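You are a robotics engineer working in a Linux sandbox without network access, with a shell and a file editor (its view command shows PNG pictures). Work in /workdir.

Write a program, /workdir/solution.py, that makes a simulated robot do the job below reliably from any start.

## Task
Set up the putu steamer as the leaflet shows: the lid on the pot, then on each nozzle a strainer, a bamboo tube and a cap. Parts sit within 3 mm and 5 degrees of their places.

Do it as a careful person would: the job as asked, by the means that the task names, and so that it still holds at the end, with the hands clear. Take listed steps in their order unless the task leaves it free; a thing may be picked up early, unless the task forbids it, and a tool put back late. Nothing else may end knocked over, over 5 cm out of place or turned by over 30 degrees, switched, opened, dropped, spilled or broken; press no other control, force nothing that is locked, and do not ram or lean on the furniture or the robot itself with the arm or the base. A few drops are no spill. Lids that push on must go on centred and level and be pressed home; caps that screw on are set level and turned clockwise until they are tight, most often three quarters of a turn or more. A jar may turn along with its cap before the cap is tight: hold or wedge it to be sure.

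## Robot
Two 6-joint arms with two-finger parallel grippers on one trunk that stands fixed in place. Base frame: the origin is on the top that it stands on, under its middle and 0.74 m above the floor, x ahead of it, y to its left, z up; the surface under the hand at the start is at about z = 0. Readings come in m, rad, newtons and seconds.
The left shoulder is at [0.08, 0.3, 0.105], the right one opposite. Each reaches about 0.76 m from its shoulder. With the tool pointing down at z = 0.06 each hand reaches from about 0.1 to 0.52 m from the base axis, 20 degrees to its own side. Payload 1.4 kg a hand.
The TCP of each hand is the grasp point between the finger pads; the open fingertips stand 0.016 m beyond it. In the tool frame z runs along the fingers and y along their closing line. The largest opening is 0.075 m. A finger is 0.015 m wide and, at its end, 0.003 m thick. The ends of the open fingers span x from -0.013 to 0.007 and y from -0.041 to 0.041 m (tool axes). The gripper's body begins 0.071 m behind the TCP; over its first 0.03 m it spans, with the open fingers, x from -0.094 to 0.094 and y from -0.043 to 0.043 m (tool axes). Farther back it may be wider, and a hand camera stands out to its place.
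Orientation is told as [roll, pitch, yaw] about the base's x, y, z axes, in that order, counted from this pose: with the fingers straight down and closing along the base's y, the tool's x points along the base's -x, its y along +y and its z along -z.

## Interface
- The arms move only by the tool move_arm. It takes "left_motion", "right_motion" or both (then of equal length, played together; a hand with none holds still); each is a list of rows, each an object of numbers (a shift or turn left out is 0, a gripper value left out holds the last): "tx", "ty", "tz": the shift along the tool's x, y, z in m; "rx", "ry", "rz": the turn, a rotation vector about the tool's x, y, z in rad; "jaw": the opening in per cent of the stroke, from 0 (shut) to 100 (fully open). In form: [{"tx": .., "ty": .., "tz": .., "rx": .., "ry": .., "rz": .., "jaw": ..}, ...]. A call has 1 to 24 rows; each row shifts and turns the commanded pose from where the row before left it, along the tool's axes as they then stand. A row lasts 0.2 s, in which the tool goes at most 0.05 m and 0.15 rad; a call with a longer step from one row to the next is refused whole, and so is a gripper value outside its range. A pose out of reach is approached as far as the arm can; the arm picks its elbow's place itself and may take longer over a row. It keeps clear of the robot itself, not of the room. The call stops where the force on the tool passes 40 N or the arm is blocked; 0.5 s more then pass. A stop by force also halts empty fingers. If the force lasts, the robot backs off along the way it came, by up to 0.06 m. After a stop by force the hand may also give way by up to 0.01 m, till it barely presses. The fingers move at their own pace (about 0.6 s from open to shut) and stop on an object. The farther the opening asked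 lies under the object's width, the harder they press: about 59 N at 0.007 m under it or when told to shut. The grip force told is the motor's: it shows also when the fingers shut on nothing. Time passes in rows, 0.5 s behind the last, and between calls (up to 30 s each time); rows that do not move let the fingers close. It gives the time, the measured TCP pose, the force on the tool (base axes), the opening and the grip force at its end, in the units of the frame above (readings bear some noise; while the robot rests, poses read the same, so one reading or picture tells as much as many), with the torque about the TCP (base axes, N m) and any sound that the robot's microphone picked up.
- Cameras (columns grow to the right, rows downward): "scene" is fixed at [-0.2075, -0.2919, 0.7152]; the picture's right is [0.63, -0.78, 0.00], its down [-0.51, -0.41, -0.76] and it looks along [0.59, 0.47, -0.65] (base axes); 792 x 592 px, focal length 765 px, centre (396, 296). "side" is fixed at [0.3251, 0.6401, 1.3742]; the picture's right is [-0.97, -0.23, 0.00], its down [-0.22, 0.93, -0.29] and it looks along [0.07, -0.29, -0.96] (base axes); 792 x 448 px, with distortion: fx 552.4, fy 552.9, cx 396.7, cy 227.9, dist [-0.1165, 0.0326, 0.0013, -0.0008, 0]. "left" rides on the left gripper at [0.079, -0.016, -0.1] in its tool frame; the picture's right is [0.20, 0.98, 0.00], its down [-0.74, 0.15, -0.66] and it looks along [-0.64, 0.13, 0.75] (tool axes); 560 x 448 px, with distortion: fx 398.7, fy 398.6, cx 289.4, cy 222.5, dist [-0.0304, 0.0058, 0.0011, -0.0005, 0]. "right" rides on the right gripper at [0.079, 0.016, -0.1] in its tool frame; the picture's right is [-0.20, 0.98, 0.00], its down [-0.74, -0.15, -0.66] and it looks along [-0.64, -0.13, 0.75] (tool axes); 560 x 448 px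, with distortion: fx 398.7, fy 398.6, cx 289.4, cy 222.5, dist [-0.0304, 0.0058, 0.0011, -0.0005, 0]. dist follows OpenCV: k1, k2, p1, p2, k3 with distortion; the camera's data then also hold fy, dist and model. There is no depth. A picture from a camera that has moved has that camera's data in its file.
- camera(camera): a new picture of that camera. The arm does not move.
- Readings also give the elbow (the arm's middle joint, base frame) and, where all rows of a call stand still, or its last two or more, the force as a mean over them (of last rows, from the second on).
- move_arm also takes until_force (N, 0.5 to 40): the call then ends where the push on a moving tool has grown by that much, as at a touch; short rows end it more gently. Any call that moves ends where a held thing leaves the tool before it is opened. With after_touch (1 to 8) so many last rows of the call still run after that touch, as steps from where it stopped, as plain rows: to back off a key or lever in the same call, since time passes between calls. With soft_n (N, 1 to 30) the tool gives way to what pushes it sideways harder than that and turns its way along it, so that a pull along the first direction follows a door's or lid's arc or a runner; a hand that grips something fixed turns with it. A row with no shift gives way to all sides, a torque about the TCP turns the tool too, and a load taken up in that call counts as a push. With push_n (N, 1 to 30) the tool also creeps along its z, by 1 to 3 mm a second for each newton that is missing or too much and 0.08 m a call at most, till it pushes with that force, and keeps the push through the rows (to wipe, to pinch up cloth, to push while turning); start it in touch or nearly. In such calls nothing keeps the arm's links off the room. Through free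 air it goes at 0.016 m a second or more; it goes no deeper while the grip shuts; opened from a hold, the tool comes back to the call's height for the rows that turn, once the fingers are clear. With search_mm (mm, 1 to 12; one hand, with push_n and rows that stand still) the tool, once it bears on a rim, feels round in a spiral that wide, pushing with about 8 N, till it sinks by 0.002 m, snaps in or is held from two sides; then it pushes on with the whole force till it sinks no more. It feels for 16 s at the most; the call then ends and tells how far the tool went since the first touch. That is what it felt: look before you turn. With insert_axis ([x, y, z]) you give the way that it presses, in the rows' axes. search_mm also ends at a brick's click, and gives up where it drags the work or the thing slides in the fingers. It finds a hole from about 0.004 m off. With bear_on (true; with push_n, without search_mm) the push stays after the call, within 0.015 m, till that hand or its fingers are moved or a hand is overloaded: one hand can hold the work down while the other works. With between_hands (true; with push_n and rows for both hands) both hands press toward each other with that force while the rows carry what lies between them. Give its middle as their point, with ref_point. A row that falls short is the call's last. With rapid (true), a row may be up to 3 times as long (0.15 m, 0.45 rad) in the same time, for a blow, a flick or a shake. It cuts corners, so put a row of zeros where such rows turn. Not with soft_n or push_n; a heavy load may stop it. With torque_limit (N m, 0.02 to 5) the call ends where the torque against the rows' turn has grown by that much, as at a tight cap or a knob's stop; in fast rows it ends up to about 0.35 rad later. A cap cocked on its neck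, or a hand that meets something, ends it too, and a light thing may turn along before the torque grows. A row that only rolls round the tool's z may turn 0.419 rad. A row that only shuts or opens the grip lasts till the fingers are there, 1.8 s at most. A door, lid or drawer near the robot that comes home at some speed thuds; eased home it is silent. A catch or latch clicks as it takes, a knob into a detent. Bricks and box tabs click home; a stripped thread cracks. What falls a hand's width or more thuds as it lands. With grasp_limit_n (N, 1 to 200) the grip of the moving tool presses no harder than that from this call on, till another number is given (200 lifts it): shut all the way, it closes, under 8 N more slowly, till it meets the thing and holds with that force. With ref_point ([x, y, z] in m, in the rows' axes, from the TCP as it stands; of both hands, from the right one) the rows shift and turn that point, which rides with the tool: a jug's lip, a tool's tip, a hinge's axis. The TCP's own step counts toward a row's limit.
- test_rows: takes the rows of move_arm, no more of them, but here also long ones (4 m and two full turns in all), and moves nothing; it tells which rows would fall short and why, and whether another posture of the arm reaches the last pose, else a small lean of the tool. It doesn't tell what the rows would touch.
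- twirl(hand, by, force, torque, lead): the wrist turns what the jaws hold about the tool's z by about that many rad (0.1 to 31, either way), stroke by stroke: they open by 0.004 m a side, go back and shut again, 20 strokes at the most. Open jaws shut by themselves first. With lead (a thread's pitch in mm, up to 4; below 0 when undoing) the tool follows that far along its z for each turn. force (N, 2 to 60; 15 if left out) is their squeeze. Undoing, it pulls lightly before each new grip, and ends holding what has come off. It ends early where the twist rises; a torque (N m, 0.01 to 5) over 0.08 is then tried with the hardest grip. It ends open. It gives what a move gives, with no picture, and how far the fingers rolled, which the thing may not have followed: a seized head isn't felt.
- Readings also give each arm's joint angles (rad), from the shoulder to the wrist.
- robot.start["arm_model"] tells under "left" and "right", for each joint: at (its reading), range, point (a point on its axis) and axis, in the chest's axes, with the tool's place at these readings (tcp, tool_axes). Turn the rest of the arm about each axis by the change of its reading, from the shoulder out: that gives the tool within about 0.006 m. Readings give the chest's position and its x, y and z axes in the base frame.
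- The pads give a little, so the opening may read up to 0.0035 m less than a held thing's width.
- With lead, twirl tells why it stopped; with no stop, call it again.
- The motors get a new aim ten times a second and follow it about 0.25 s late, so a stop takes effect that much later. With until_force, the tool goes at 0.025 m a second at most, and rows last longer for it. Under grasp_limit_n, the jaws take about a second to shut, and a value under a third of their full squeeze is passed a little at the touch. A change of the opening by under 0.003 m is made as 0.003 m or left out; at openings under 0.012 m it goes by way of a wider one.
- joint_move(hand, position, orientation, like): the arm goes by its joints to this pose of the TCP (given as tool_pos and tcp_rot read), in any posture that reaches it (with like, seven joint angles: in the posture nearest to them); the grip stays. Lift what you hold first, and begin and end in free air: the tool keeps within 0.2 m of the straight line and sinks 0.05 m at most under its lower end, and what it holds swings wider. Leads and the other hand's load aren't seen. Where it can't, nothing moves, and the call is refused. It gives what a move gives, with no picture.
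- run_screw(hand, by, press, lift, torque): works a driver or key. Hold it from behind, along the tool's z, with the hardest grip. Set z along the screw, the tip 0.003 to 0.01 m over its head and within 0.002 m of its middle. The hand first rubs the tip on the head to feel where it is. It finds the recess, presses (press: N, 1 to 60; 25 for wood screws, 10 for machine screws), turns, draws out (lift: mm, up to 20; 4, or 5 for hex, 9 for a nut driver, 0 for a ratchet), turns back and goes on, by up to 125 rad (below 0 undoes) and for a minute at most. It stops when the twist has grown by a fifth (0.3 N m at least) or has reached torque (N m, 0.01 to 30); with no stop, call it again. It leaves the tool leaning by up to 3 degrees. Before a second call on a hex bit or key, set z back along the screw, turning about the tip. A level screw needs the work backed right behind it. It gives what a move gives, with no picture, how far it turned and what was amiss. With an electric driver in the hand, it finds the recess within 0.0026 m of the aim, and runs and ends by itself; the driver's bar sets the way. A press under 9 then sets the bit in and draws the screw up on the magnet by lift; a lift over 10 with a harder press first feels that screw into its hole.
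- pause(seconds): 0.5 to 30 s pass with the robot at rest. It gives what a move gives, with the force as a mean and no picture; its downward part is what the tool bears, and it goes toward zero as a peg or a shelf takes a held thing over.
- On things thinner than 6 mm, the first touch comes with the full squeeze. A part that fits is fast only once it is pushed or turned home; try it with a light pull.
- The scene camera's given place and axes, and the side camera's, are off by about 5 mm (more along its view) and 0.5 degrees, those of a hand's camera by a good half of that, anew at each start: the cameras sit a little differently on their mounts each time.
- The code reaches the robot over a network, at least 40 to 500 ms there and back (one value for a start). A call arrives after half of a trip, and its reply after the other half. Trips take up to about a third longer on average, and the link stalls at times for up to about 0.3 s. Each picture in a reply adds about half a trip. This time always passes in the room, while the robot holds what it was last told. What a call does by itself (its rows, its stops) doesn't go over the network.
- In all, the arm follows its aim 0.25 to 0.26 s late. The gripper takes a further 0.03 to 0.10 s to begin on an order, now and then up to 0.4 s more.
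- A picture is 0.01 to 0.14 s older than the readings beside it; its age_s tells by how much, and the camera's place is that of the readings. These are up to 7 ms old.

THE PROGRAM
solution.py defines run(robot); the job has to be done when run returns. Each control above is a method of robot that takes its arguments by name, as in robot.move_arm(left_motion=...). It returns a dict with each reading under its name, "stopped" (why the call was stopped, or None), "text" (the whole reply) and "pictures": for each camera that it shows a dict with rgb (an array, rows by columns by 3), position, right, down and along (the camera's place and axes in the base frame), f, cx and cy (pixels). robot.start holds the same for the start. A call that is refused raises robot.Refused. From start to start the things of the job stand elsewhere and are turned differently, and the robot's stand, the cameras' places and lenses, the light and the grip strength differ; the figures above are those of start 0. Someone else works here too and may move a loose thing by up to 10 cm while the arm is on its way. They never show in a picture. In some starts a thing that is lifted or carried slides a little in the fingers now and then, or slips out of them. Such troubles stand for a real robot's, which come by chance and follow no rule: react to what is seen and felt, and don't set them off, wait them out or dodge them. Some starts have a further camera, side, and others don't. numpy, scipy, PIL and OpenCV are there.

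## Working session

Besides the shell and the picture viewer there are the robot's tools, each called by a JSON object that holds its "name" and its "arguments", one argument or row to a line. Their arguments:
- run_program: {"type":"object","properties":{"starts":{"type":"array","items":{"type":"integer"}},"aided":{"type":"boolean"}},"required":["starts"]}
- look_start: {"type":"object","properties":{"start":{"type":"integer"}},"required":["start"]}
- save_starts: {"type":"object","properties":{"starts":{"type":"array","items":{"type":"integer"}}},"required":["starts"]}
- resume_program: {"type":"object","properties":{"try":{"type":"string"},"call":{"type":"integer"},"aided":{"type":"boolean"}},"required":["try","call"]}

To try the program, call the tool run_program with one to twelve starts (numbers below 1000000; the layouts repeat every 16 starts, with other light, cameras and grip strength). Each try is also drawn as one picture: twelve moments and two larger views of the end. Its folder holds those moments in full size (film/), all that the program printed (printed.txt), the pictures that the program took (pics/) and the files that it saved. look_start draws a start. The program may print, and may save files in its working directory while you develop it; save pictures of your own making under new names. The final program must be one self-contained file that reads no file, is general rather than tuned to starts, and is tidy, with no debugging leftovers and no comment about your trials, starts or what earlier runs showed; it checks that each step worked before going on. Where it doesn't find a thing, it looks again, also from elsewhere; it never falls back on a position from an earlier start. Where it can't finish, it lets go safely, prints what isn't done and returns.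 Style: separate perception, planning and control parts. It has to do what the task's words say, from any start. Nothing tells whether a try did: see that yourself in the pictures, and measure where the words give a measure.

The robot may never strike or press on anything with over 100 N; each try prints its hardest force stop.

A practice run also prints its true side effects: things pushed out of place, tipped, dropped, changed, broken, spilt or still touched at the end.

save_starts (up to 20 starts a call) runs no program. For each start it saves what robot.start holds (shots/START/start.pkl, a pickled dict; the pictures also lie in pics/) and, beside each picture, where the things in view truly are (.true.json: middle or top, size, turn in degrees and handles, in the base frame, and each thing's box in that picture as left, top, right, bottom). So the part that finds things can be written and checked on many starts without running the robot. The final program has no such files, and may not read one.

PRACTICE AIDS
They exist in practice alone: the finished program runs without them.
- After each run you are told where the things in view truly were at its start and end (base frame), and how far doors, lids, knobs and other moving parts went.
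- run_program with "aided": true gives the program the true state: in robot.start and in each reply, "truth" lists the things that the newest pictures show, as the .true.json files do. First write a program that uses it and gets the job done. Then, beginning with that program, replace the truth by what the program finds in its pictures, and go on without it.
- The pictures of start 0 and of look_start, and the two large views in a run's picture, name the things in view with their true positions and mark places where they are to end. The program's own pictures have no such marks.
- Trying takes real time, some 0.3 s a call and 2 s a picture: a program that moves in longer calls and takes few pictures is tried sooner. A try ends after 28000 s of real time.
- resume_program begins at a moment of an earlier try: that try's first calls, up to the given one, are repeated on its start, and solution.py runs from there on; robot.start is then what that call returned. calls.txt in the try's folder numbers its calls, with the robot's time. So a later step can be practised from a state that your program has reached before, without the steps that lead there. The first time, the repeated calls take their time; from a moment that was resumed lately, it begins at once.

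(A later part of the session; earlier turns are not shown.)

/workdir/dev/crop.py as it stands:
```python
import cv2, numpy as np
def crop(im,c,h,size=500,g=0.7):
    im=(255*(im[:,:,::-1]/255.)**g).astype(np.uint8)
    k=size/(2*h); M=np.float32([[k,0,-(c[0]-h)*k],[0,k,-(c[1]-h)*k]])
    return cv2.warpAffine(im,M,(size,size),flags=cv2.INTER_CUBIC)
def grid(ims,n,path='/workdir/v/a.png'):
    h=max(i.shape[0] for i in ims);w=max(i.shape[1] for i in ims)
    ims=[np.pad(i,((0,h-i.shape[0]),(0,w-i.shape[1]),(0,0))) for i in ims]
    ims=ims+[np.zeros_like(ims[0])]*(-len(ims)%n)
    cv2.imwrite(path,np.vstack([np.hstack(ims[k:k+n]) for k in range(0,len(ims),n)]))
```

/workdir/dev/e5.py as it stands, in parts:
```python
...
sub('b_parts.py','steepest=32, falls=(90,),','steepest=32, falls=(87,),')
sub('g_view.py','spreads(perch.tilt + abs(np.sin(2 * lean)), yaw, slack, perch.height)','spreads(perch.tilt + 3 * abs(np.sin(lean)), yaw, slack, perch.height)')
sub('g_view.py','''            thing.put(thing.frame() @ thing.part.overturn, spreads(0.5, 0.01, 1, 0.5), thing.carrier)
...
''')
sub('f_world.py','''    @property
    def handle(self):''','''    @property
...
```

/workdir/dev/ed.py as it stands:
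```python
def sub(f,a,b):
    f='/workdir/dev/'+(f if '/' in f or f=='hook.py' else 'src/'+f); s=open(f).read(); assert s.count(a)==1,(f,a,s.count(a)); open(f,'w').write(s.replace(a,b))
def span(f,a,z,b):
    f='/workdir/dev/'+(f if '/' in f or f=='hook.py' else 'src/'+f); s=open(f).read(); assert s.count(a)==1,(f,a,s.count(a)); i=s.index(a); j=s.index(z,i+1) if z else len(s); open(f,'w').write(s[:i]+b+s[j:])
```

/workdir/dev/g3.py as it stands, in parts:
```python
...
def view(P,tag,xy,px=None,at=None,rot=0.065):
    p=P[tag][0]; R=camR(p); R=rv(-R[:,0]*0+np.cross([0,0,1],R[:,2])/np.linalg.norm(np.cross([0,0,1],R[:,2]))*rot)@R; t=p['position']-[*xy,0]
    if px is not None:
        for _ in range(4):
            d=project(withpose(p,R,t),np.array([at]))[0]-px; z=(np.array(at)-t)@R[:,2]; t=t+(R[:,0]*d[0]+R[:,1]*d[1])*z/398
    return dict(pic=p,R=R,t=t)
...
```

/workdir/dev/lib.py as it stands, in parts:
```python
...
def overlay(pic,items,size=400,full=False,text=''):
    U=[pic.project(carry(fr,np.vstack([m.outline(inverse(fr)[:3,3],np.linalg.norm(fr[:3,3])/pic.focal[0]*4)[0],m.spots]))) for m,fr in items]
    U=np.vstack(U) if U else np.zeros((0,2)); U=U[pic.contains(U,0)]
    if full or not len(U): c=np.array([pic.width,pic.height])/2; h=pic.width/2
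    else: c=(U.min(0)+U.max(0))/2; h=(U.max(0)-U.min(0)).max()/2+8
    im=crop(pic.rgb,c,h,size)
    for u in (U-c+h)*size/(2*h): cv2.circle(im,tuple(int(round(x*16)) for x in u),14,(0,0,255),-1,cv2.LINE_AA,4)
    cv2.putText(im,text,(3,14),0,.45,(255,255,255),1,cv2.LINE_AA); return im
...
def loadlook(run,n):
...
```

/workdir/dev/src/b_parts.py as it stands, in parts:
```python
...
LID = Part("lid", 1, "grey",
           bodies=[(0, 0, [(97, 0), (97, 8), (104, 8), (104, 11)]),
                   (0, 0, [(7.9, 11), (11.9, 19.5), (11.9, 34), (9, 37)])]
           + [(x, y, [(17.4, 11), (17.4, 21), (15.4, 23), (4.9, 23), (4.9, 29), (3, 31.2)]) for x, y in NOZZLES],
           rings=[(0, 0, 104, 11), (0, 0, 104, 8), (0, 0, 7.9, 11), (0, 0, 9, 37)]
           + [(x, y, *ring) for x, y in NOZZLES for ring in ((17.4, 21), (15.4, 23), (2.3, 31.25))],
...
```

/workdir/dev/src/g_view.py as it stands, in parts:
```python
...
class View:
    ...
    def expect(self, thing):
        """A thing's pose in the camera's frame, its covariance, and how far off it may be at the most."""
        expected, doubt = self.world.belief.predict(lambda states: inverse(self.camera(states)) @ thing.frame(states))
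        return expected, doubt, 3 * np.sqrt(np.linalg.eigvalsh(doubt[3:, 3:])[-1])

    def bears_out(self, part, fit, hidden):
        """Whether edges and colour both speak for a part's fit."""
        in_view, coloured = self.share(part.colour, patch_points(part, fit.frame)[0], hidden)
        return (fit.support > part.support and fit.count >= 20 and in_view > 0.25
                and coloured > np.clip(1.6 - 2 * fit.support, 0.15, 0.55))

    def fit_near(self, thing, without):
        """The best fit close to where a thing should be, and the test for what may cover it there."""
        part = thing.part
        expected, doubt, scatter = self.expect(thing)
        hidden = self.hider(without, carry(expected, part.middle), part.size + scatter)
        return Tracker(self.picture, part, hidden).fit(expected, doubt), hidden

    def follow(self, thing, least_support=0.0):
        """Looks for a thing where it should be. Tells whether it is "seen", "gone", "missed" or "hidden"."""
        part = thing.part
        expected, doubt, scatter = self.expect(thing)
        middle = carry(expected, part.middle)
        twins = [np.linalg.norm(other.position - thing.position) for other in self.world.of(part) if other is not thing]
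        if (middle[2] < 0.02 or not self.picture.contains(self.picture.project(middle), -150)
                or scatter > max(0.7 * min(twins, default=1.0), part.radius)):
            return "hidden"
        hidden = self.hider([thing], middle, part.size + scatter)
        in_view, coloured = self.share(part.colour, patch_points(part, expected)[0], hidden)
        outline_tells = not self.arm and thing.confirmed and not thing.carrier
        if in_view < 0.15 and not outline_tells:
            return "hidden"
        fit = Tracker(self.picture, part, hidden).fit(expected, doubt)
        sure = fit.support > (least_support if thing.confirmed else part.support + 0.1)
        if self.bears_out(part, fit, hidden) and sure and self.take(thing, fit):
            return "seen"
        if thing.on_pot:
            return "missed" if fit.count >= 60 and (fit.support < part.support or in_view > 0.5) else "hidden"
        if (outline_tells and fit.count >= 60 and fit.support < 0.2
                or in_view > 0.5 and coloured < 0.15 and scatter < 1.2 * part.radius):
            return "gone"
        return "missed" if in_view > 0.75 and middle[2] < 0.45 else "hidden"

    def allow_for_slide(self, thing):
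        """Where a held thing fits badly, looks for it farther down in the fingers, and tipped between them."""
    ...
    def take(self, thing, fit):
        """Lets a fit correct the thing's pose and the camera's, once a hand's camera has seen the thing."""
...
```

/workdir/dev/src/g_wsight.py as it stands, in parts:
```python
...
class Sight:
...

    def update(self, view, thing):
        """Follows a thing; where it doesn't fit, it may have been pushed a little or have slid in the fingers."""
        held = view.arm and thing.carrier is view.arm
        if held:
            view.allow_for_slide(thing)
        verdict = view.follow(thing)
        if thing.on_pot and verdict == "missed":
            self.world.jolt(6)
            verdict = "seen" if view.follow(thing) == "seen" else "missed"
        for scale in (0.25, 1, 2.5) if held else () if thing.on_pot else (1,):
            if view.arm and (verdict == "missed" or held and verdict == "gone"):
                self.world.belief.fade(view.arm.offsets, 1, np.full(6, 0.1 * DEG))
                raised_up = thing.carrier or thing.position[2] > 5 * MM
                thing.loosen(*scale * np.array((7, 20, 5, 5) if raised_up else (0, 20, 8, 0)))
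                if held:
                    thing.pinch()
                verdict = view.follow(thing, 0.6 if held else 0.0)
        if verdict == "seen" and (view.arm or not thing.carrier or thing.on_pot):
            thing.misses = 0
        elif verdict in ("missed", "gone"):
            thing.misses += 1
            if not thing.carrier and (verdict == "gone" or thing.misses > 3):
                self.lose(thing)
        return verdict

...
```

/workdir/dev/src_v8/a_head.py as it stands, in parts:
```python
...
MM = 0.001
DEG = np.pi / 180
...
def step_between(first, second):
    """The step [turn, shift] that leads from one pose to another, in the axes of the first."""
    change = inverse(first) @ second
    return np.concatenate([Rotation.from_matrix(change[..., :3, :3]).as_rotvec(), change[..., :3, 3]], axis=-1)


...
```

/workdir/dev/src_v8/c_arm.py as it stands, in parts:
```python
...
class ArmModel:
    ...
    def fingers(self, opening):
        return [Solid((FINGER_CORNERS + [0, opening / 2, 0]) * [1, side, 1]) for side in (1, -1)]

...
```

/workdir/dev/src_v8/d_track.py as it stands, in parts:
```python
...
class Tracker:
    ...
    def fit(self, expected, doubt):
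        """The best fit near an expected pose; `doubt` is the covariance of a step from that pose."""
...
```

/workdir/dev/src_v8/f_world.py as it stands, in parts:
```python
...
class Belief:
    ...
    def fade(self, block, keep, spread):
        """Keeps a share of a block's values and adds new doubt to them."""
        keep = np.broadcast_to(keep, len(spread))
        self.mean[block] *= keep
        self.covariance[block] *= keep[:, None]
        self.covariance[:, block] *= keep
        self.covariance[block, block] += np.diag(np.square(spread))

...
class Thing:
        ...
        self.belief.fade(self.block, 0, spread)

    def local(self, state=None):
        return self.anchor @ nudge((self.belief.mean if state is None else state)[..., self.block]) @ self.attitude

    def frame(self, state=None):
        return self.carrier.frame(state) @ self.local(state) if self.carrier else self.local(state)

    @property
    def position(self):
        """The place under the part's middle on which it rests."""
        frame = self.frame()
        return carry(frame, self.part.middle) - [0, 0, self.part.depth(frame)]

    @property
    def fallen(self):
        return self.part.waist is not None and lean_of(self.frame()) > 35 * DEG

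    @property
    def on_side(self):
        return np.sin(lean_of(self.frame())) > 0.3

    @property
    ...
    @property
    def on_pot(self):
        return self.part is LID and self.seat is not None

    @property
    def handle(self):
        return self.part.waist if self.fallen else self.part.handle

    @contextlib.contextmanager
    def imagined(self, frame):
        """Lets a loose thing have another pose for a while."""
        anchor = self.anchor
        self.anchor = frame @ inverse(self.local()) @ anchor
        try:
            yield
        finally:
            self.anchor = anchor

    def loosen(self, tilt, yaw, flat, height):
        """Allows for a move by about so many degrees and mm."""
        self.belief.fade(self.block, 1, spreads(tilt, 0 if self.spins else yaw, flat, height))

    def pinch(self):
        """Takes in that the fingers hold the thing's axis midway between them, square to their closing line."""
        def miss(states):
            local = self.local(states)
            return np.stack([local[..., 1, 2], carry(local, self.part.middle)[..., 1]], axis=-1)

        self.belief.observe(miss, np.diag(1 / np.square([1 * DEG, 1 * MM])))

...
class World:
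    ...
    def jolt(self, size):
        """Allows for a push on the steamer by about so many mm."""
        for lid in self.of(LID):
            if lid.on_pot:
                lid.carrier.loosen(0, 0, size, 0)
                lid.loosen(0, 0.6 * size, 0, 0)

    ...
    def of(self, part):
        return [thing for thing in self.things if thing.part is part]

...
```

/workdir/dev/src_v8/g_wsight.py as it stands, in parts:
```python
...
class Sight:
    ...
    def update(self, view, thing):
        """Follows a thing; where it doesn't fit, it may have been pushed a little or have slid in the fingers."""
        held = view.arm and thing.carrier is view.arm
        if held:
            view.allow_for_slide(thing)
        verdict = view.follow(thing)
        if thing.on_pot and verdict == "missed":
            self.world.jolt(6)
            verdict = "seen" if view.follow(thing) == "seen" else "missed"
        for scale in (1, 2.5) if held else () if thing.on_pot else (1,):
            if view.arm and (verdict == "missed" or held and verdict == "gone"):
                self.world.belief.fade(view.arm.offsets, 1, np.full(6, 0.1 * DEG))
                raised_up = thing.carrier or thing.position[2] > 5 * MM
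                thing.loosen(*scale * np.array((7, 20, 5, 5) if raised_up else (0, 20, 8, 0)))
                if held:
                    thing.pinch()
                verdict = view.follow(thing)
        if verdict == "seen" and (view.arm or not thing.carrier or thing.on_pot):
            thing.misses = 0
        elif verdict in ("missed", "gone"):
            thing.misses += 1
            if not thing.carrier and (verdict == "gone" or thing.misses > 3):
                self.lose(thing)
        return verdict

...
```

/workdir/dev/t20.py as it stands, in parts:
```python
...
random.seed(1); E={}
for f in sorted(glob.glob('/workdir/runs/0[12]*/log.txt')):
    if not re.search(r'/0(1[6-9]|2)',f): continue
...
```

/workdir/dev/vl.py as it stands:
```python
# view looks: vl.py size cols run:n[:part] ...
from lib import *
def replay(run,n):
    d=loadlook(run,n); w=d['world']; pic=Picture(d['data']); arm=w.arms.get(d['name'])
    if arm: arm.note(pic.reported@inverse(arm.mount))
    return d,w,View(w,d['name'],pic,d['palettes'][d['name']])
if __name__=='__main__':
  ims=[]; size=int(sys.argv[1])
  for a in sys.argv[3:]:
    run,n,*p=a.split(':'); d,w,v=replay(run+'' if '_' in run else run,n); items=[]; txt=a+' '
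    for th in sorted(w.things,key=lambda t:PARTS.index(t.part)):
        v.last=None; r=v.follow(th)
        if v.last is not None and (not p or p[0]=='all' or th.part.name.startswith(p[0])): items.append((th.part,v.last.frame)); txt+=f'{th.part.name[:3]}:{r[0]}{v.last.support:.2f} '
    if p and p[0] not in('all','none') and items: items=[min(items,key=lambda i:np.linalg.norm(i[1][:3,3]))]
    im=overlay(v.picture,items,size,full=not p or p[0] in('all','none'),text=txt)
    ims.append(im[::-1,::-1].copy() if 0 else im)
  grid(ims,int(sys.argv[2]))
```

```bash
cd /workdir/dev; python - <<'E'
from ed import *
sub('g_view.py','''        if self.bears_out(part, fit, hidden) and sure and self.take(thing, fit):
            return "seen"
''','''        if self.bears_out(part, fit, hidden) and sure:
            if self.take(thing, fit):
                return "seen"
            if self.arm and not thing.seat and fit.support > 0.65:
                return "missed"
''')
span('g_wsight.py','    def update(self','        if verdict == "seen" and','''    def update(self, view, thing):
        """Follows a thing; where it doesn't fit, it may have been pushed a little or have slid in the fingers."""
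        held = view.arm and thing.carrier is view.arm
        if held:
            view.allow_for_slide(thing)
        least_support = 0.6 if held else 0.0  # for a wide search, which finds a poor fit nearly anywhere
        verdict = view.follow(thing, least_support if thing.misses else 0.0)
        if thing.on_pot and verdict == "missed":
            self.world.jolt(6)
            verdict = "seen" if view.follow(thing) == "seen" else "missed"
        for scale in (0.25, 1, 2.5) if held else () if thing.on_pot else (1,):
            if view.arm and (verdict == "missed" or held and verdict == "gone"):
                self.world.belief.fade(view.arm.offsets, 1, np.full(6, 0.1 * DEG))
                raised_up = thing.carrier or thing.position[2] > 5 * MM
                thing.loosen(*scale * np.array((7, 20, 5, 5) if raised_up else (0, 20, 8, 0)))
                if held:
                    thing.pinch()
                verdict = view.follow(thing, least_support)
''')
E
sed -n '/def update/,/return verdict/p' src/g_wsight.py; python t21.py 024.145 23 24 lid; python t21.py 024.145 153 155 str; python t21.py 023.113 126 132 str; awk 'length>120' src/*.py; ./build.sh
```

```text
    def update(self, view, thing):
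        """Follows a thing; where it doesn't fit, it may have been pushed a little or have slid in the fingers."""
        held = view.arm and thing.carrier is view.arm
        if held:
            view.allow_for_slide(thing)
        least_support = 0.6 if held else 0.0  # for a wide search, which finds a poor fit nearly anywhere
        verdict = view.follow(thing, least_support if thing.misses else 0.0)
        if thing.on_pot and verdict == "missed":
            self.world.jolt(6)
            verdict = "seen" if view.follow(thing) == "seen" else "missed"
        for scale in (0.25, 1, 2.5) if held else () if thing.on_pot else (1,):
            if view.arm and (verdict == "missed" or held and verdict == "gone"):
                self.world.belief.fade(view.arm.offsets, 1, np.full(6, 0.1 * DEG))
                raised_up = thing.carrier or thing.position[2] > 5 * MM
                thing.loosen(*scale * np.array((7, 20, 5, 5) if raised_up else (0, 20, 8, 0)))
                if held:
                    thing.pinch()
                verdict = view.follow(thing, least_support)
        if verdict == "seen" and (view.arm or not thing.carrier or thing.on_pot):
            thing.misses = 0
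        elif verdict in ("missed", "gone"):
            thing.misses += 1
            if not thing.carrier and (verdict == "gone" or thing.misses > 3):
                self.lose(thing)
        return verdict
23 left hidden [ 0.719 -0.052 -0.   ] L0 cTrue [0.44] 0.8s
24 left seen [ 0.718 -0.055 -0.   ] L0 cTrue [0.52] 0.7s
153 left *seen [0.73  0.197 0.018] L1 cTrue tilt49 [0.67] 1.6s
154 left *missed [0.731 0.197 0.034] L1 cTrue tilt49 [0.53] 1.9s
155 left *missed [0.73  0.196 0.022] L1 cTrue tilt49 [0.56] 2.9s
126 left *seen [0.345 0.191 0.102] L0 cTrue tilt45 [0.77] 0.6s
127 left *seen [0.346 0.192 0.101] L0 cTrue tilt45 [0.77] 0.7s
128 left *seen [0.347 0.192 0.092] L18 cTrue tilt64 [0.57] 2.2s
129 left *seen [0.362 0.196 0.09 ] L13 cTrue tilt74 [0.77] 1.5s
130 left *seen [0.355 0.196 0.093] L15 cTrue tilt74 [0.69] 0.6s
131 left *seen [0.354 0.196 0.12 ] L15 cTrue tilt74 [0.81] 0.7s
132 left *seen [0.712 0.196 0.017] L24 cTrue tilt74 [0.83] 0.3s
```

```bash
cd /workdir/dev; cat > t23.py <<'E'
from vl import *
ims=[]
for a in sys.argv[1:]:
    run,n=a.split(':'); d,w,v=replay(run,n); th=w.of(LID)[0]
    e,doubt,sc=v.expect(th); fit,hidden=v.fit_near(th,[th]); s=step_between(e,fit.frame)
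    print(a,fit.support,fit.count,'step',s[:3]/DEG,s[3:]/MM,'sd',np.sqrt(np.diag(doubt))[:3]/DEG,np.sqrt(np.diag(doubt))[3:]/MM)
    ims+= [overlay(v.picture,[(LID,e)],420,True,a+' expected'),overlay(v.picture,[(LID,fit.frame)],420,True,'fit')]
grid(ims,4)
E
python t23.py 024.145:17 024.145:20 024.145:23 024.145:27
```

```text
024.145:17 0.7805451786903609 405 step [ 0.0313  0.022  -0.0587] [-1.556  -1.1101  0.0345] sd [0.1547 0.1434 0.1863] [1.2122 1.1433 1.2633]
024.145:20 0.5575430914736755 420 step [ 0.0715 -0.0074 -1.3413] [ 1.7198 -0.232   0.7423] sd [0.2138 0.2036 5.0174] [27.0958 26.9993  1.6012]
024.145:23 0.7924995751947622 422 step [ 0.0709  0.1003 -5.0754] [-3.1232 -2.2006 -0.2887] sd [0.2111 0.2024 0.3671] [1.9353 1.5259 1.4669]
024.145:27 0.7751804958711292 276 step [-0.1227  0.0649 -1.746 ] [-1.0647  0.6637  0.7193] sd [0.2111 0.1979 5.017 ] [27.0017 26.9648  1.6594]
```

View /workdir/v/a.png

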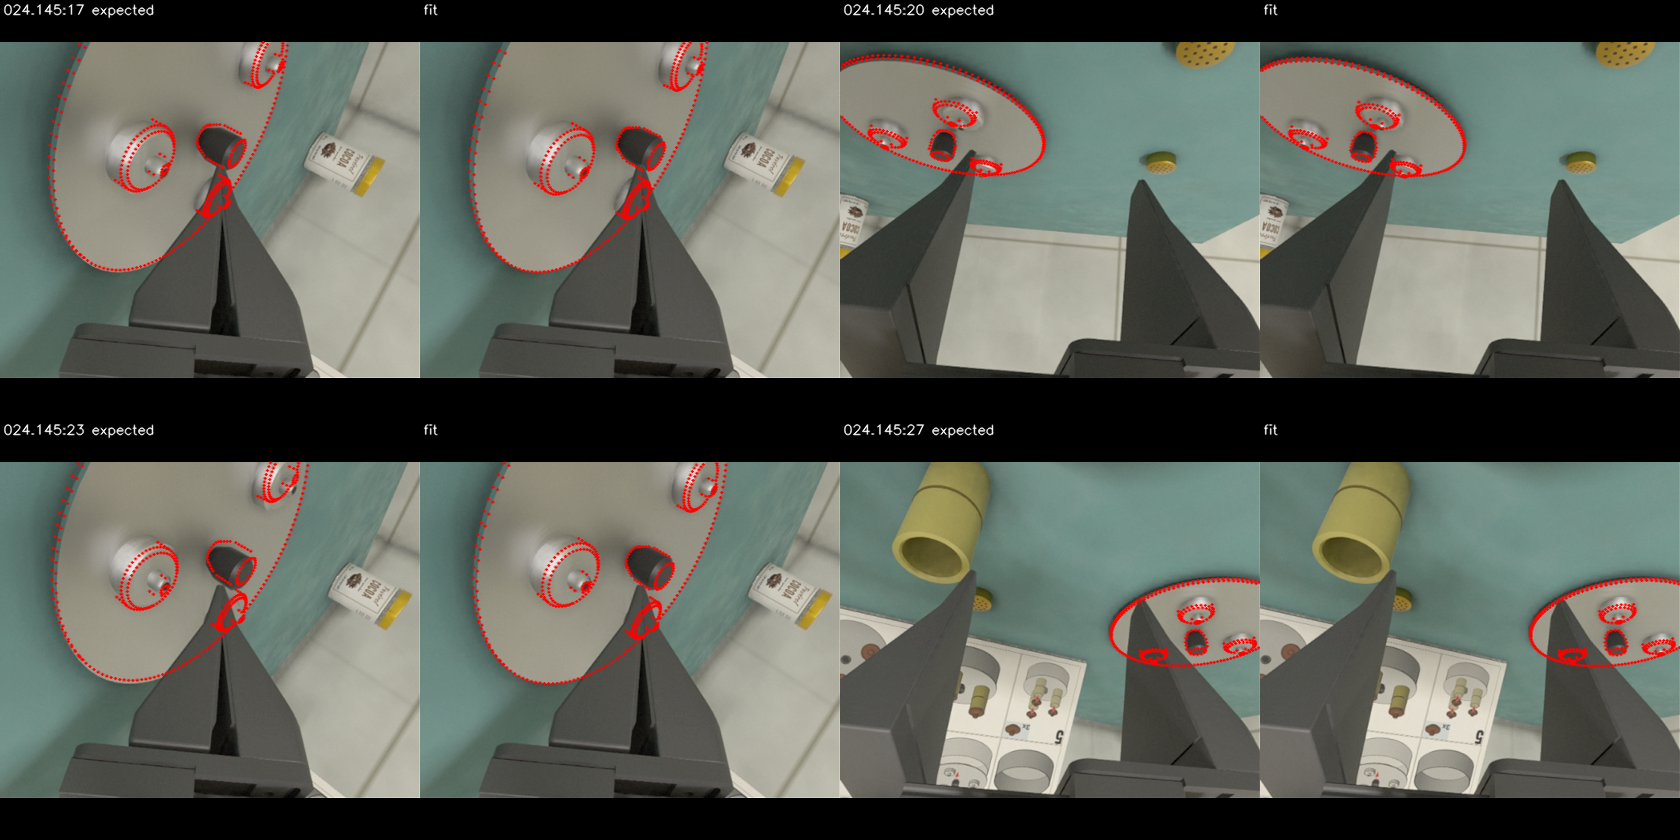

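```bash
cd /workdir/dev; python - <<'E'
from ed import *
sub('g_view.py','''            if self.arm and not thing.seat and fit.support > 0.65:
                return "missed"
''','''            if self.arm and not thing.seat and fit.support > 0.65:
                thing.loosen(*thing.slack / 2)
                return "seen" if self.take(thing, fit) else "missed"
''')
sub('g_wsight.py',"(0.25, 1, 2.5) if held","(1, 2.5) if held")
sub('g_wsight.py','''                raised_up = thing.carrier or thing.position[2] > 5 * MM
                thing.loosen(*scale * np.array((7, 20, 5, 5) if raised_up else (0, 20, 8, 0)))
''','''                thing.loosen(*scale * thing.slack)
''')
sub('f_world.py','''    @contextlib.contextmanager
    def imagined''','''    @property
    def slack(self):
        """How far a push may move it: its tilt and yaw in degrees, and its level and upright shift in mm."""
        return np.array((7, 20, 5, 5) if self.carrier or self.position[2] > 5 * MM else (0, 20, 8, 0))

    @contextlib.contextmanager
    def imagined''')
E
python t21.py 024.145 23 24 lid; python t21.py 024.126 21 23 lid; python t21.py 019.107 27 28 lid; python t21.py 016.65 110 113 str;python t21.py 020.27 355 356 tub; python t21.py 023.113 126 132 str; awk 'length>120' src/*.py; ./build.sh; cp -r src src_v9
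```

```text
23 left seen [ 0.718 -0.055 -0.   ] L0 cTrue [0.79] 0.2s
24 left seen [ 0.718 -0.055 -0.   ] L0 cTrue [0.8] 0.2s
21 left *seen [0.382 0.192 0.089] L0 cTrue tilt50 [0.69] 0.6s
22 left *seen [0.38  0.193 0.112] L1 cTrue tilt50 [0.69] 0.6s
23 left *seen [0.714 0.353 0.016] L1 cTrue tilt50 [0.68] 0.6s
27 left *seen [0.34  0.129 0.073] L2 cTrue tilt25 [0.7] 0.4s
28 scene *seen [0.34  0.129 0.073] L1 cTrue tilt25 [0.76] 0.3s
110 left *seen [0.34  0.193 0.099] L2 cTrue tilt53 [0.7] 0.3s
111 left *seen [0.359 0.19  0.093] L9 cTrue tilt70 [0.74] 1.4s
112 left *seen [0.354 0.194 0.095] L12 cTrue tilt70 [0.79] 0.4s
113 left *seen [0.352 0.2   0.107] L12 cTrue tilt70 [0.8] 0.4s
355 left *seen [0.389 0.163 0.103] L0 cTrue tilt42 [0.88] 0.4s
356 left *seen [ 0.392 -0.05   0.018] L6 cTrue tilt42 [0.88] 0.3s
126 left *seen [0.345 0.191 0.102] L0 cTrue tilt45 [0.77] 0.4s
127 left *seen [0.346 0.192 0.101] L0 cTrue tilt45 [0.77] 0.4s
128 left *seen [0.347 0.192 0.092] L18 cTrue tilt64 [0.57] 1.4s
129 left *seen [0.362 0.196 0.09 ] L13 cTrue tilt74 [0.77] 1.1s
130 left *seen [0.355 0.196 0.093] L15 cTrue tilt74 [0.69] 0.4s
131 left *seen [0.354 0.196 0.12 ] L15 cTrue tilt74 [0.81] 0.4s
132 left *seen [0.712 0.196 0.017] L24 cTrue tilt74 [0.83] 0.2s
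```

```bash
cd /workdir/dev; cat > chk.py <<'E'
# the last hand picture after the last strainer's release, for each try of a run
import glob,re,sys,pickle
from lib import *
ims=[]
for d in sorted(glob.glob(f'/workdir/runs/{sys.argv[1]}_start*')):
    L=open(d+'/log.txt').read().split('\n'); i=[k for k,l in enumerate(L) if l.startswith('release strainer')]
    if not i: continue
    l=next(l for l in L[i[-1]:] if l.startswith('  #')); n=int(l.split()[0][1:]); run=os.path.basename(d).replace('_start','.')
    x=loadlook(run,n); im=cv2.resize(np.asarray(x['data']['rgb'])[::-1,::-1,::-1].copy(),(400,320),interpolation=cv2.INTER_AREA)
    cv2.putText(im,run,(3,14),0,.5,(0,0,255),1,cv2.LINE_AA); ims.append(im)
grid(ims,4)
E
python chk.py 024
```

```text
(no output)
```

View /workdir/v/a.png

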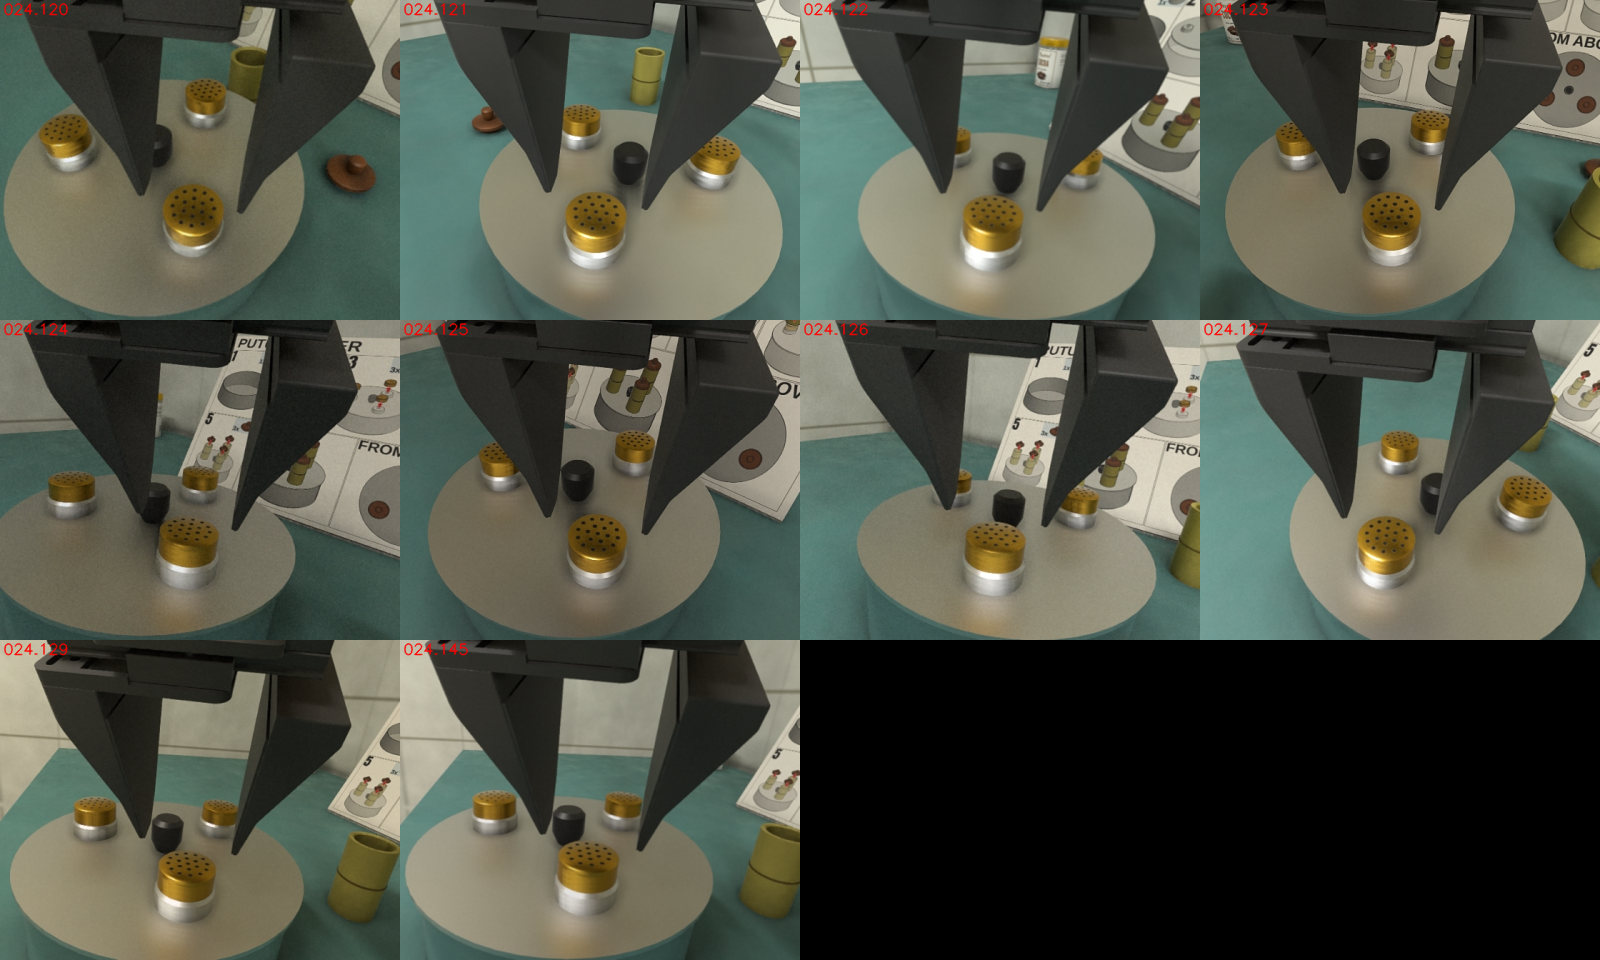

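{"name": "run_program", "arguments": {
  "starts": [128,130,131,132,133,134,135,136,137,139,140,161]
}}

```text
start 128: the program ran to its end; ended at 480 s after 294 calls; force stops 0; side effects: none; picture: runs/025_start128/film.png
truly, at the start (base frame, m): putu pot middle [0.366, 0.125, 0.038], turned -50.0 degrees; nozzle lid middle [0.602, 0.298, 0.019], turned -137.0 degrees; brass strainer middle [0.419, 0.329, 0.007], turned -87.0 degrees; bamboo tube middle [0.281, 0.294, 0.04], turned 68.0 degrees; wooden cap middle [0.199, 0.242, 0.015], turned 131.0 degrees; brass strainer middle [0.443, 0.421, 0.007], turned 110.0 degrees; bamboo tube middle [0.457, -0.025, 0.04], turned 98.0 degrees; wooden cap middle [0.352, -0.198, 0.015], turned 115.0 degrees; brass strainer middle [0.547, 0.448, 0.007], turned 150.0 degrees; bamboo tube middle [0.171, -0.041, 0.04], turned -98.0 degrees; wooden cap middle [0.237, -0.108, 0.015], turned -82.0 degrees; steamer leaflet middle [0.647, -0.081, 0.133], turned -139.0 degrees
truly, at the end (base frame, m): putu pot middle [0.366, 0.125, 0.038], turned -50.0 degrees; nozzle lid middle [0.365, 0.125, 0.086], turned -174.0 degrees; bamboo tube middle [0.416, 0.161, 0.118], turned 32.0 degrees; wooden cap middle [0.31, 0.151, 0.165], turned 37.0 degrees; bamboo tube middle [0.31, 0.151, 0.118], turned 87.0 degrees; wooden cap middle [0.416, 0.161, 0.165], turned 150.0 degrees; bamboo tube middle [0.372, 0.063, 0.118], turned -62.0 degrees; wooden cap middle [0.373, 0.063, 0.165], turned -46.0 degrees
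The steamer is set up.

start 130: the program ran to its end; ended at 508 s after 292 calls; force stops 0; side effects: none; picture: runs/025_start130/film.png
truly, at the start (base frame, m): putu pot middle [0.409, 0.199, 0.038], turned -135.0 degrees; nozzle lid middle [0.665, 0.38, 0.019], turned -127.0 degrees; brass strainer middle [0.276, 0.343, 0.007], turned 125.0 degrees; bamboo tube middle [0.312, 0.026, 0.04], turned -7.0 degrees; wooden cap middle [0.153, 0.175, 0.015], turned 106.0 degrees; brass strainer middle [0.502, 0.322, 0.007], turned 18.0 degrees; bamboo tube middle [0.23, 0.067, 0.04], turned 85.0 degrees; wooden cap middle [0.459, -0.136, 0.015], turned 66.0 degrees; brass strainer middle [0.587, 0.549, 0.007], turned -55.0 degrees; bamboo tube middle [0.408, -0.017, 0.04], turned 172.0 degrees; wooden cap middle [0.271, 0.134, 0.015], turned -42.0 degrees; steamer leaflet middle [0.694, 0.04, 0.133], turned -132.0 degrees
truly, at the end (base frame, m): putu pot middle [0.409, 0.199, 0.038], turned -135.0 degrees; nozzle lid middle [0.409, 0.2, 0.086], turned -150.0 degrees; bamboo tube middle [0.44, 0.147, 0.118], turned 17.0 degrees; wooden cap middle [0.348, 0.2, 0.165], turned -157.0 degrees; bamboo tube middle [0.348, 0.2, 0.118], turned 110.0 degrees; wooden cap middle [0.44, 0.147, 0.165], turned 90.0 degrees; bamboo tube middle [0.44, 0.254, 0.118], turned -151.0 degrees; wooden cap middle [0.441, 0.254, 0.165], turned -66.0 degrees
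The steamer is set up.

start 131: the program ran to its end; ended at 686 s after 367 calls; force stops 0; side effects: none; picture: runs/025_start131/film.png
truly, at the start (base frame, m): putu pot middle [0.456, 0.286, 0.038], turned -124.0 degrees; nozzle lid middle [0.676, 0.427, 0.019], turned 134.0 degrees; brass strainer middle [0.604, 0.576, 0.007], turned 160.0 degrees; bamboo tube middle [0.372, 0.034, 0.04], turned 117.0 degrees; wooden cap middle [0.253, 0.118, 0.015], turned -5.0 degrees; brass strainer middle [0.499, 0.484, 0.007], turned -155.0 degrees; bamboo tube middle [0.104, 0.094, 0.04], turned 127.0 degrees; wooden cap middle [0.151, 0.18, 0.015], turned -128.0 degrees; brass strainer middle [0.573, 0.655, 0.007], turned -36.0 degrees; bamboo tube middle [0.302, 0.205, 0.04], turned -167.0 degrees; wooden cap middle [0.292, -0.041, 0.015], turned 147.0 degrees; steamer leaflet middle [0.659, 0.032, 0.133], turned -134.0 degrees
truly, at the end (base frame, m): putu pot middle [0.456, 0.285, 0.038], turned -124.0 degrees; nozzle lid middle [0.456, 0.285, 0.086], turned 138.0 degrees; bamboo tube middle [0.517, 0.272, 0.118], turned 153.0 degrees; wooden cap middle [0.437, 0.345, 0.165], turned 43.0 degrees; bamboo tube middle [0.414, 0.239, 0.118], turned 176.0 degrees; wooden cap middle [0.414, 0.239, 0.165], turned -166.0 degrees; bamboo tube middle [0.437, 0.344, 0.118], turned -130.0 degrees; wooden cap middle [0.518, 0.271, 0.165], turned -165.0 degrees
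Setback: the cap isn't where it was
The steamer is set up.

start 132: the program ran to its end; ended at 563 s after 301 calls; force stops 0; side effects: none; picture: runs/025_start132/film.png
truly, at the start (base frame, m): putu pot middle [0.356, 0.316, 0.038], turned 141.0 degrees; nozzle lid middle [0.643, 0.386, 0.019], turned -57.0 degrees; brass strainer middle [0.455, 0.097, 0.007], turned 109.0 degrees; bamboo tube middle [0.347, -0.112, 0.04], turned -170.0 degrees; wooden cap middle [0.269, 0.09, 0.015], turned 109.0 degrees; brass strainer middle [0.536, 0.154, 0.007], turned 155.0 degrees; bamboo tube middle [0.48, 0.197, 0.04], turned -48.0 degrees; wooden cap middle [0.344, 0.048, 0.015], turned -138.0 degrees; brass strainer middle [0.439, 0.47, 0.007], turned 120.0 degrees; bamboo tube middle [0.121, 0.082, 0.04], turned -64.0 degrees; wooden cap middle [0.248, -0.008, 0.015], turned -133.0 degrees; steamer leaflet middle [0.673, 0.044, 0.133], turned -137.0 degrees
truly, at the end (base frame, m): putu pot middle [0.356, 0.316, 0.038], turned 141.0 degrees; nozzle lid middle [0.356, 0.317, 0.086], turned -66.0 degrees; bamboo tube middle [0.35, 0.255, 0.118], turned -122.0 degrees; wooden cap middle [0.35, 0.256, 0.165], turned 146.0 degrees; bamboo tube middle [0.413, 0.342, 0.118], turned -24.0 degrees; wooden cap middle [0.307, 0.355, 0.165], turned -90.0 degrees; bamboo tube middle [0.306, 0.354, 0.118], turned 9.0 degrees; wooden cap middle [0.414, 0.342, 0.165], turned -61.0 degrees
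The steamer is set up.

start 133: the program ran to its end; ended at 634 s after 340 calls; force stops 0; side effects: none; picture: runs/025_start133/film.png
truly, at the start (base frame, m): putu pot middle [0.351, 0.244, 0.038], turned -132.0 degrees; nozzle lid middle [0.612, 0.324, 0.019], turned -134.0 degrees; brass strainer middle [0.226, 0.143, 0.007], turned 107.0 degrees; bamboo tube middle [0.385, -0.032, 0.04], turned -141.0 degrees; wooden cap middle [0.207, -0.127, 0.015], turned -19.0 degrees; brass strainer middle [0.437, 0.454, 0.007], turned 78.0 degrees; bamboo tube middle [0.234, 0.007, 0.04], turned 134.0 degrees; wooden cap middle [0.16, 0.27, 0.015], turned -89.0 degrees; brass strainer middle [0.498, 0.512, 0.007], turned 160.0 degrees; bamboo tube middle [0.513, 0.106, 0.04], turned -158.0 degrees; wooden cap middle [0.128, 0.027, 0.015], turned 154.0 degrees; steamer leaflet middle [0.573, -0.1, 0.133], turned -146.0 degrees
truly, at the end (base frame, m): putu pot middle [0.351, 0.244, 0.038], turned -132.0 degrees; nozzle lid middle [0.351, 0.245, 0.086], turned -150.0 degrees; bamboo tube middle [0.289, 0.245, 0.118], turned -106.0 degrees; wooden cap middle [0.384, 0.191, 0.165], turned 29.0 degrees; bamboo tube middle [0.382, 0.299, 0.118], turned -166.0 degrees; wooden cap middle [0.29, 0.244, 0.165], turned -125.0 degrees; bamboo tube middle [0.383, 0.191, 0.118], turned -159.0 degrees; wooden cap middle [0.381, 0.299, 0.165], turned -133.0 degrees; steamer leaflet middle [0.573, -0.1, 0.133], turned -146.0 degrees
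Setback: the strainer isn't where it was
The steamer is set up.

start 134: the program ran to its end; ended at 632 s after 359 calls; force stops 0; side effects: none; picture: runs/025_start134/film.png
truly, at the start (base frame, m): putu pot middle [0.351, 0.329, 0.038], turned 133.0 degrees; nozzle lid middle [0.683, 0.403, 0.019], turned -136.0 degrees; brass strainer middle [0.536, 0.597, 0.007], turned 159.0 degrees; bamboo tube middle [0.212, -0.048, 0.04], turned 40.0 degrees; wooden cap middle [0.407, 0.157, 0.015], turned -160.0 degrees; brass strainer middle [0.48, 0.429, 0.007], turned -16.0 degrees; bamboo tube middle [0.289, 0.047, 0.04], turned -75.0 degrees; wooden cap middle [0.162, 0.362, 0.015], turned 64.0 degrees; brass strainer middle [0.429, 0.548, 0.007], turned 39.0 degrees; bamboo tube middle [0.207, 0.134, 0.04], turned -92.0 degrees; wooden cap middle [0.055, 0.098, 0.015], turned -156.0 degrees; steamer leaflet middle [0.553, 0.022, 0.133], turned -123.0 degrees
truly, at the end (base frame, m): putu pot middle [0.351, 0.329, 0.038], turned 133.0 degrees; nozzle lid middle [0.352, 0.329, 0.086], turned -162.0 degrees; bamboo tube middle [0.371, 0.27, 0.118], turned 111.0 degrees; wooden cap middle [0.394, 0.376, 0.165], turned -125.0 degrees; bamboo tube middle [0.394, 0.375, 0.118], turned -16.0 degrees; wooden cap middle [0.291, 0.342, 0.165], turned -141.0 degrees; bamboo tube middle [0.291, 0.342, 0.118], turned -45.0 degrees; wooden cap middle [0.372, 0.271, 0.165], turned -13.0 degrees; steamer leaflet middle [0.553, 0.022, 0.133], turned -123.0 degrees
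Setback: the pot isn't where it was
Setback: the lid isn't where it was
The steamer is set up.

start 135: the program ran to its end; ended at 583 s after 278 calls; force stops 0; side effects: none; picture: runs/025_start135/film.png
truly, at the start (base frame, m): putu pot middle [0.376, 0.306, 0.038], turned -41.0 degrees; nozzle lid middle [0.691, 0.378, 0.019], turned -131.0 degrees; brass strainer middle [0.485, 0.571, 0.007], turned 39.0 degrees; bamboo tube middle [0.235, -0.11, 0.04], turned -126.0 degrees; wooden cap middle [0.354, 0.077, 0.015], turned 167.0 degrees; brass strainer middle [0.575, 0.17, 0.007], turned 168.0 degrees; bamboo tube middle [0.208, 0.171, 0.04], turned -113.0 degrees; wooden cap middle [0.437, -0.029, 0.015], turned 28.0 degrees; brass strainer middle [0.465, 0.466, 0.007], turned -143.0 degrees; bamboo tube middle [0.452, 0.133, 0.04], turned 143.0 degrees; wooden cap middle [0.344, -0.072, 0.015], turned -148.0 degrees; steamer leaflet middle [0.646, -0.059, 0.133], turned -139.0 degrees
truly, at the end (base frame, m): putu pot middle [0.376, 0.306, 0.038], turned -41.0 degrees; nozzle lid middle [0.376, 0.305, 0.086], turned -138.0 degrees; bamboo tube middle [0.395, 0.365, 0.118], turned -54.0 degrees; wooden cap middle [0.418, 0.259, 0.165], turned -156.0 degrees; bamboo tube middle [0.315, 0.292, 0.118], turned -101.0 degrees; wooden cap middle [0.316, 0.293, 0.165], turned 64.0 degrees; bamboo tube middle [0.418, 0.259, 0.118], turned 167.0 degrees; wooden cap middle [0.395, 0.365, 0.165], turned -88.0 degrees
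The steamer is set up.

start 136: the program ran to its end; ended at 525 s after 305 calls; force stops 0; side effects: none; picture: runs/025_start136/film.png
truly, at the start (base frame, m): putu pot middle [0.389, 0.238, 0.038], turned 46.0 degrees; nozzle lid middle [0.646, 0.315, 0.019], turned -128.0 degrees; brass strainer middle [0.265, 0.098, 0.007], turned 18.0 degrees; bamboo tube middle [0.179, 0.024, 0.04], turned 54.0 degrees; wooden cap middle [0.257, -0.025, 0.015], turned 170.0 degrees; brass strainer middle [0.424, 0.442, 0.007], turned -101.0 degrees; bamboo tube middle [0.534, 0.146, 0.04], turned 22.0 degrees; wooden cap middle [0.411, -0.058, 0.015], turned -26.0 degrees; brass strainer middle [0.47, 0.372, 0.007], turned -148.0 degrees; bamboo tube middle [0.063, 0.085, 0.04], turned -127.0 degrees; wooden cap middle [0.43, 0.051, 0.015], turned 170.0 degrees; steamer leaflet middle [0.683, -0.032, 0.133], turned -135.0 degrees
truly, at the end (base frame, m): putu pot middle [0.389, 0.238, 0.038], turned 46.0 degrees; nozzle lid middle [0.388, 0.237, 0.086], turned -126.0 degrees; bamboo tube middle [0.394, 0.299, 0.118], turned 113.0 degrees; wooden cap middle [0.395, 0.3, 0.165], turned -130.0 degrees; bamboo tube middle [0.438, 0.201, 0.118], turned 22.0 degrees; wooden cap middle [0.438, 0.2, 0.165], turned 8.0 degrees; bamboo tube middle [0.332, 0.212, 0.118], turned -6.0 degrees; wooden cap middle [0.333, 0.212, 0.165], turned -166.0 degrees
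The steamer is set up.

start 137: the program ran to its end; ended at 540 s after 317 calls; force stops 0; side effects: none; picture: runs/025_start137/film.png
truly, at the start (base frame, m): putu pot middle [0.274, 0.24, 0.038], turned -27.0 degrees; nozzle lid middle [0.662, 0.334, 0.019], turned -126.0 degrees; brass strainer middle [0.381, 0.379, 0.007], turned 23.0 degrees; bamboo tube middle [0.564, 0.177, 0.04], turned 138.0 degrees; wooden cap middle [0.46, 0.407, 0.015], turned -68.0 degrees; brass strainer middle [0.625, 0.572, 0.007], turned 115.0 degrees; bamboo tube middle [0.342, -0.029, 0.04], turned 72.0 degrees; wooden cap middle [0.197, 0.062, 0.015], turned -115.0 degrees; brass strainer middle [0.486, 0.564, 0.007], turned -80.0 degrees; bamboo tube middle [0.296, -0.091, 0.04], turned -71.0 degrees; wooden cap middle [0.162, -0.137, 0.015], turned 166.0 degrees; steamer leaflet middle [0.589, -0.117, 0.133], turned -127.0 degrees
truly, at the end (base frame, m): putu pot middle [0.274, 0.24, 0.038], turned -27.0 degrees; nozzle lid middle [0.273, 0.24, 0.086], turned -174.0 degrees; bamboo tube middle [0.324, 0.277, 0.118], turned 137.0 degrees; wooden cap middle [0.217, 0.266, 0.165], turned -80.0 degrees; bamboo tube middle [0.28, 0.178, 0.118], turned 132.0 degrees; wooden cap middle [0.325, 0.277, 0.165], turned -67.0 degrees; bamboo tube middle [0.217, 0.266, 0.118], turned -24.0 degrees; wooden cap middle [0.281, 0.179, 0.165], turned -146.0 degrees; steamer leaflet middle [0.589, -0.117, 0.133], turned -127.0 degrees
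The steamer is set up.

start 139: the program ran to its end; ended at 568 s after 282 calls; force stops 0; side effects: none; picture: runs/025_start139/film.png
truly, at the start (base frame, m): putu pot middle [0.338, 0.129, 0.038], turned -135.0 degrees; nozzle lid middle [0.588, 0.252, 0.019], turned -138.0 degrees; brass strainer middle [0.138, 0.199, 0.007], turned 21.0 degrees; bamboo tube middle [0.28, 0.291, 0.04], turned -35.0 degrees; wooden cap middle [0.305, -0.153, 0.015], turned 67.0 degrees; brass strainer middle [0.3, 0.397, 0.007], turned -16.0 degrees; bamboo tube middle [0.249, -0.041, 0.04], turned 157.0 degrees; wooden cap middle [0.085, 0.114, 0.015], turned -33.0 degrees; brass strainer middle [0.473, 0.409, 0.007], turned -39.0 degrees; bamboo tube middle [0.419, -0.029, 0.04], turned -169.0 degrees; wooden cap middle [0.13, -0.102, 0.015], turned 152.0 degrees; steamer leaflet middle [0.548, -0.144, 0.133], turned -133.0 degrees
truly, at the end (base frame, m): putu pot middle [0.338, 0.129, 0.038], turned -135.0 degrees; nozzle lid middle [0.339, 0.129, 0.086], turned -162.0 degrees; bamboo tube middle [0.279, 0.142, 0.118], turned -82.0 degrees; wooden cap middle [0.358, 0.07, 0.165], turned 91.0 degrees; bamboo tube middle [0.38, 0.174, 0.118], turned -166.0 degrees; wooden cap middle [0.28, 0.143, 0.165], turned -32.0 degrees; bamboo tube middle [0.357, 0.07, 0.118], turned -171.0 degrees; wooden cap middle [0.381, 0.174, 0.165], turned -148.0 degrees; steamer leaflet middle [0.548, -0.144, 0.133], turned -133.0 degrees
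The steamer is set up.

start 140: the program ran to its end; ended at 640 s after 312 calls; force stops 0; side effects: none; picture: runs/025_start140/film.png
truly, at the start (base frame, m): putu pot middle [0.409, 0.27, 0.038], turned -135.0 degrees; nozzle lid middle [0.627, 0.383, 0.019], turned -132.0 degrees; brass strainer middle [0.555, 0.531, 0.007], turned 145.0 degrees; bamboo tube middle [0.304, 0.115, 0.04], turned -157.0 degrees; wooden cap middle [0.198, 0.369, 0.015], turned -151.0 degrees; brass strainer middle [0.485, 0.586, 0.007], turned -90.0 degrees; bamboo tube middle [0.173, 0.239, 0.04], turned -60.0 degrees; wooden cap middle [0.225, 0.169, 0.015], turned 95.0 degrees; brass strainer middle [0.496, 0.474, 0.007], turned -48.0 degrees; bamboo tube middle [0.131, -0.087, 0.04], turned 0.0 degrees; wooden cap middle [0.181, -0.002, 0.015], turned -146.0 degrees; steamer leaflet middle [0.653, 0.029, 0.133], turned -127.0 degrees
truly, at the end (base frame, m): putu pot middle [0.409, 0.27, 0.038], turned -135.0 degrees; nozzle lid middle [0.408, 0.271, 0.086], turned -125.0 degrees; bamboo tube middle [0.415, 0.333, 0.118], turned -120.0 degrees; wooden cap middle [0.353, 0.246, 0.165], turned 102.0 degrees; bamboo tube middle [0.459, 0.235, 0.118], turned -71.0 degrees; wooden cap middle [0.415, 0.334, 0.165], turned 107.0 degrees; bamboo tube middle [0.352, 0.246, 0.118], turned 74.0 degrees; wooden cap middle [0.46, 0.236, 0.165], turned -86.0 degrees
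The steamer is set up.

start 161: the program ran to its end; ended at 927 s after 493 calls; force stops 0; side effects: none; picture: runs/025_start161/film.png
truly, at the start (base frame, m): putu pot middle [0.4, 0.193, 0.038], turned -8.0 degrees; nozzle lid middle [0.729, -0.06, 0.019], turned 170.0 degrees; brass strainer middle [0.453, -0.147, 0.007], turned 133.0 degrees; bamboo tube middle [0.155, -0.041, 0.04], turned -170.0 degrees; wooden cap middle [0.192, 0.042, 0.015], turned -8.0 degrees; brass strainer middle [0.593, 0.167, 0.007], turned 57.0 degrees; bamboo tube middle [0.252, -0.049, 0.04], turned -72.0 degrees; wooden cap middle [0.202, 0.2, 0.015], turned -86.0 degrees; brass strainer middle [0.758, 0.181, 0.007], turned 173.0 degrees; bamboo tube middle [0.391, -0.014, 0.04], turned -118.0 degrees; wooden cap middle [0.073, 0.09, 0.015], turned -134.0 degrees; steamer leaflet middle [0.473, -0.346, 0.133], turned -170.0 degrees
truly, at the end (base frame, m): putu pot middle [0.4, 0.193, 0.038], turned -8.0 degrees; nozzle lid middle [0.4, 0.192, 0.086], turned -151.0 degrees; bamboo tube middle [0.431, 0.246, 0.118], turned -111.0 degrees; wooden cap middle [0.431, 0.137, 0.165], turned 16.0 degrees; bamboo tube middle [0.43, 0.138, 0.118], turned -37.0 degrees; wooden cap middle [0.338, 0.192, 0.165], turned -27.0 degrees; bamboo tube middle [0.338, 0.193, 0.118], turned -95.0 degrees; wooden cap middle [0.432, 0.246, 0.165], turned -25.0 degrees; steamer leaflet middle [0.473, -0.346, 0.133], turned -170.0 degrees
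Setback: the planned grip on the lid doesn't fit any more
Setback: the cap isn't where it was
The steamer is set up.
```

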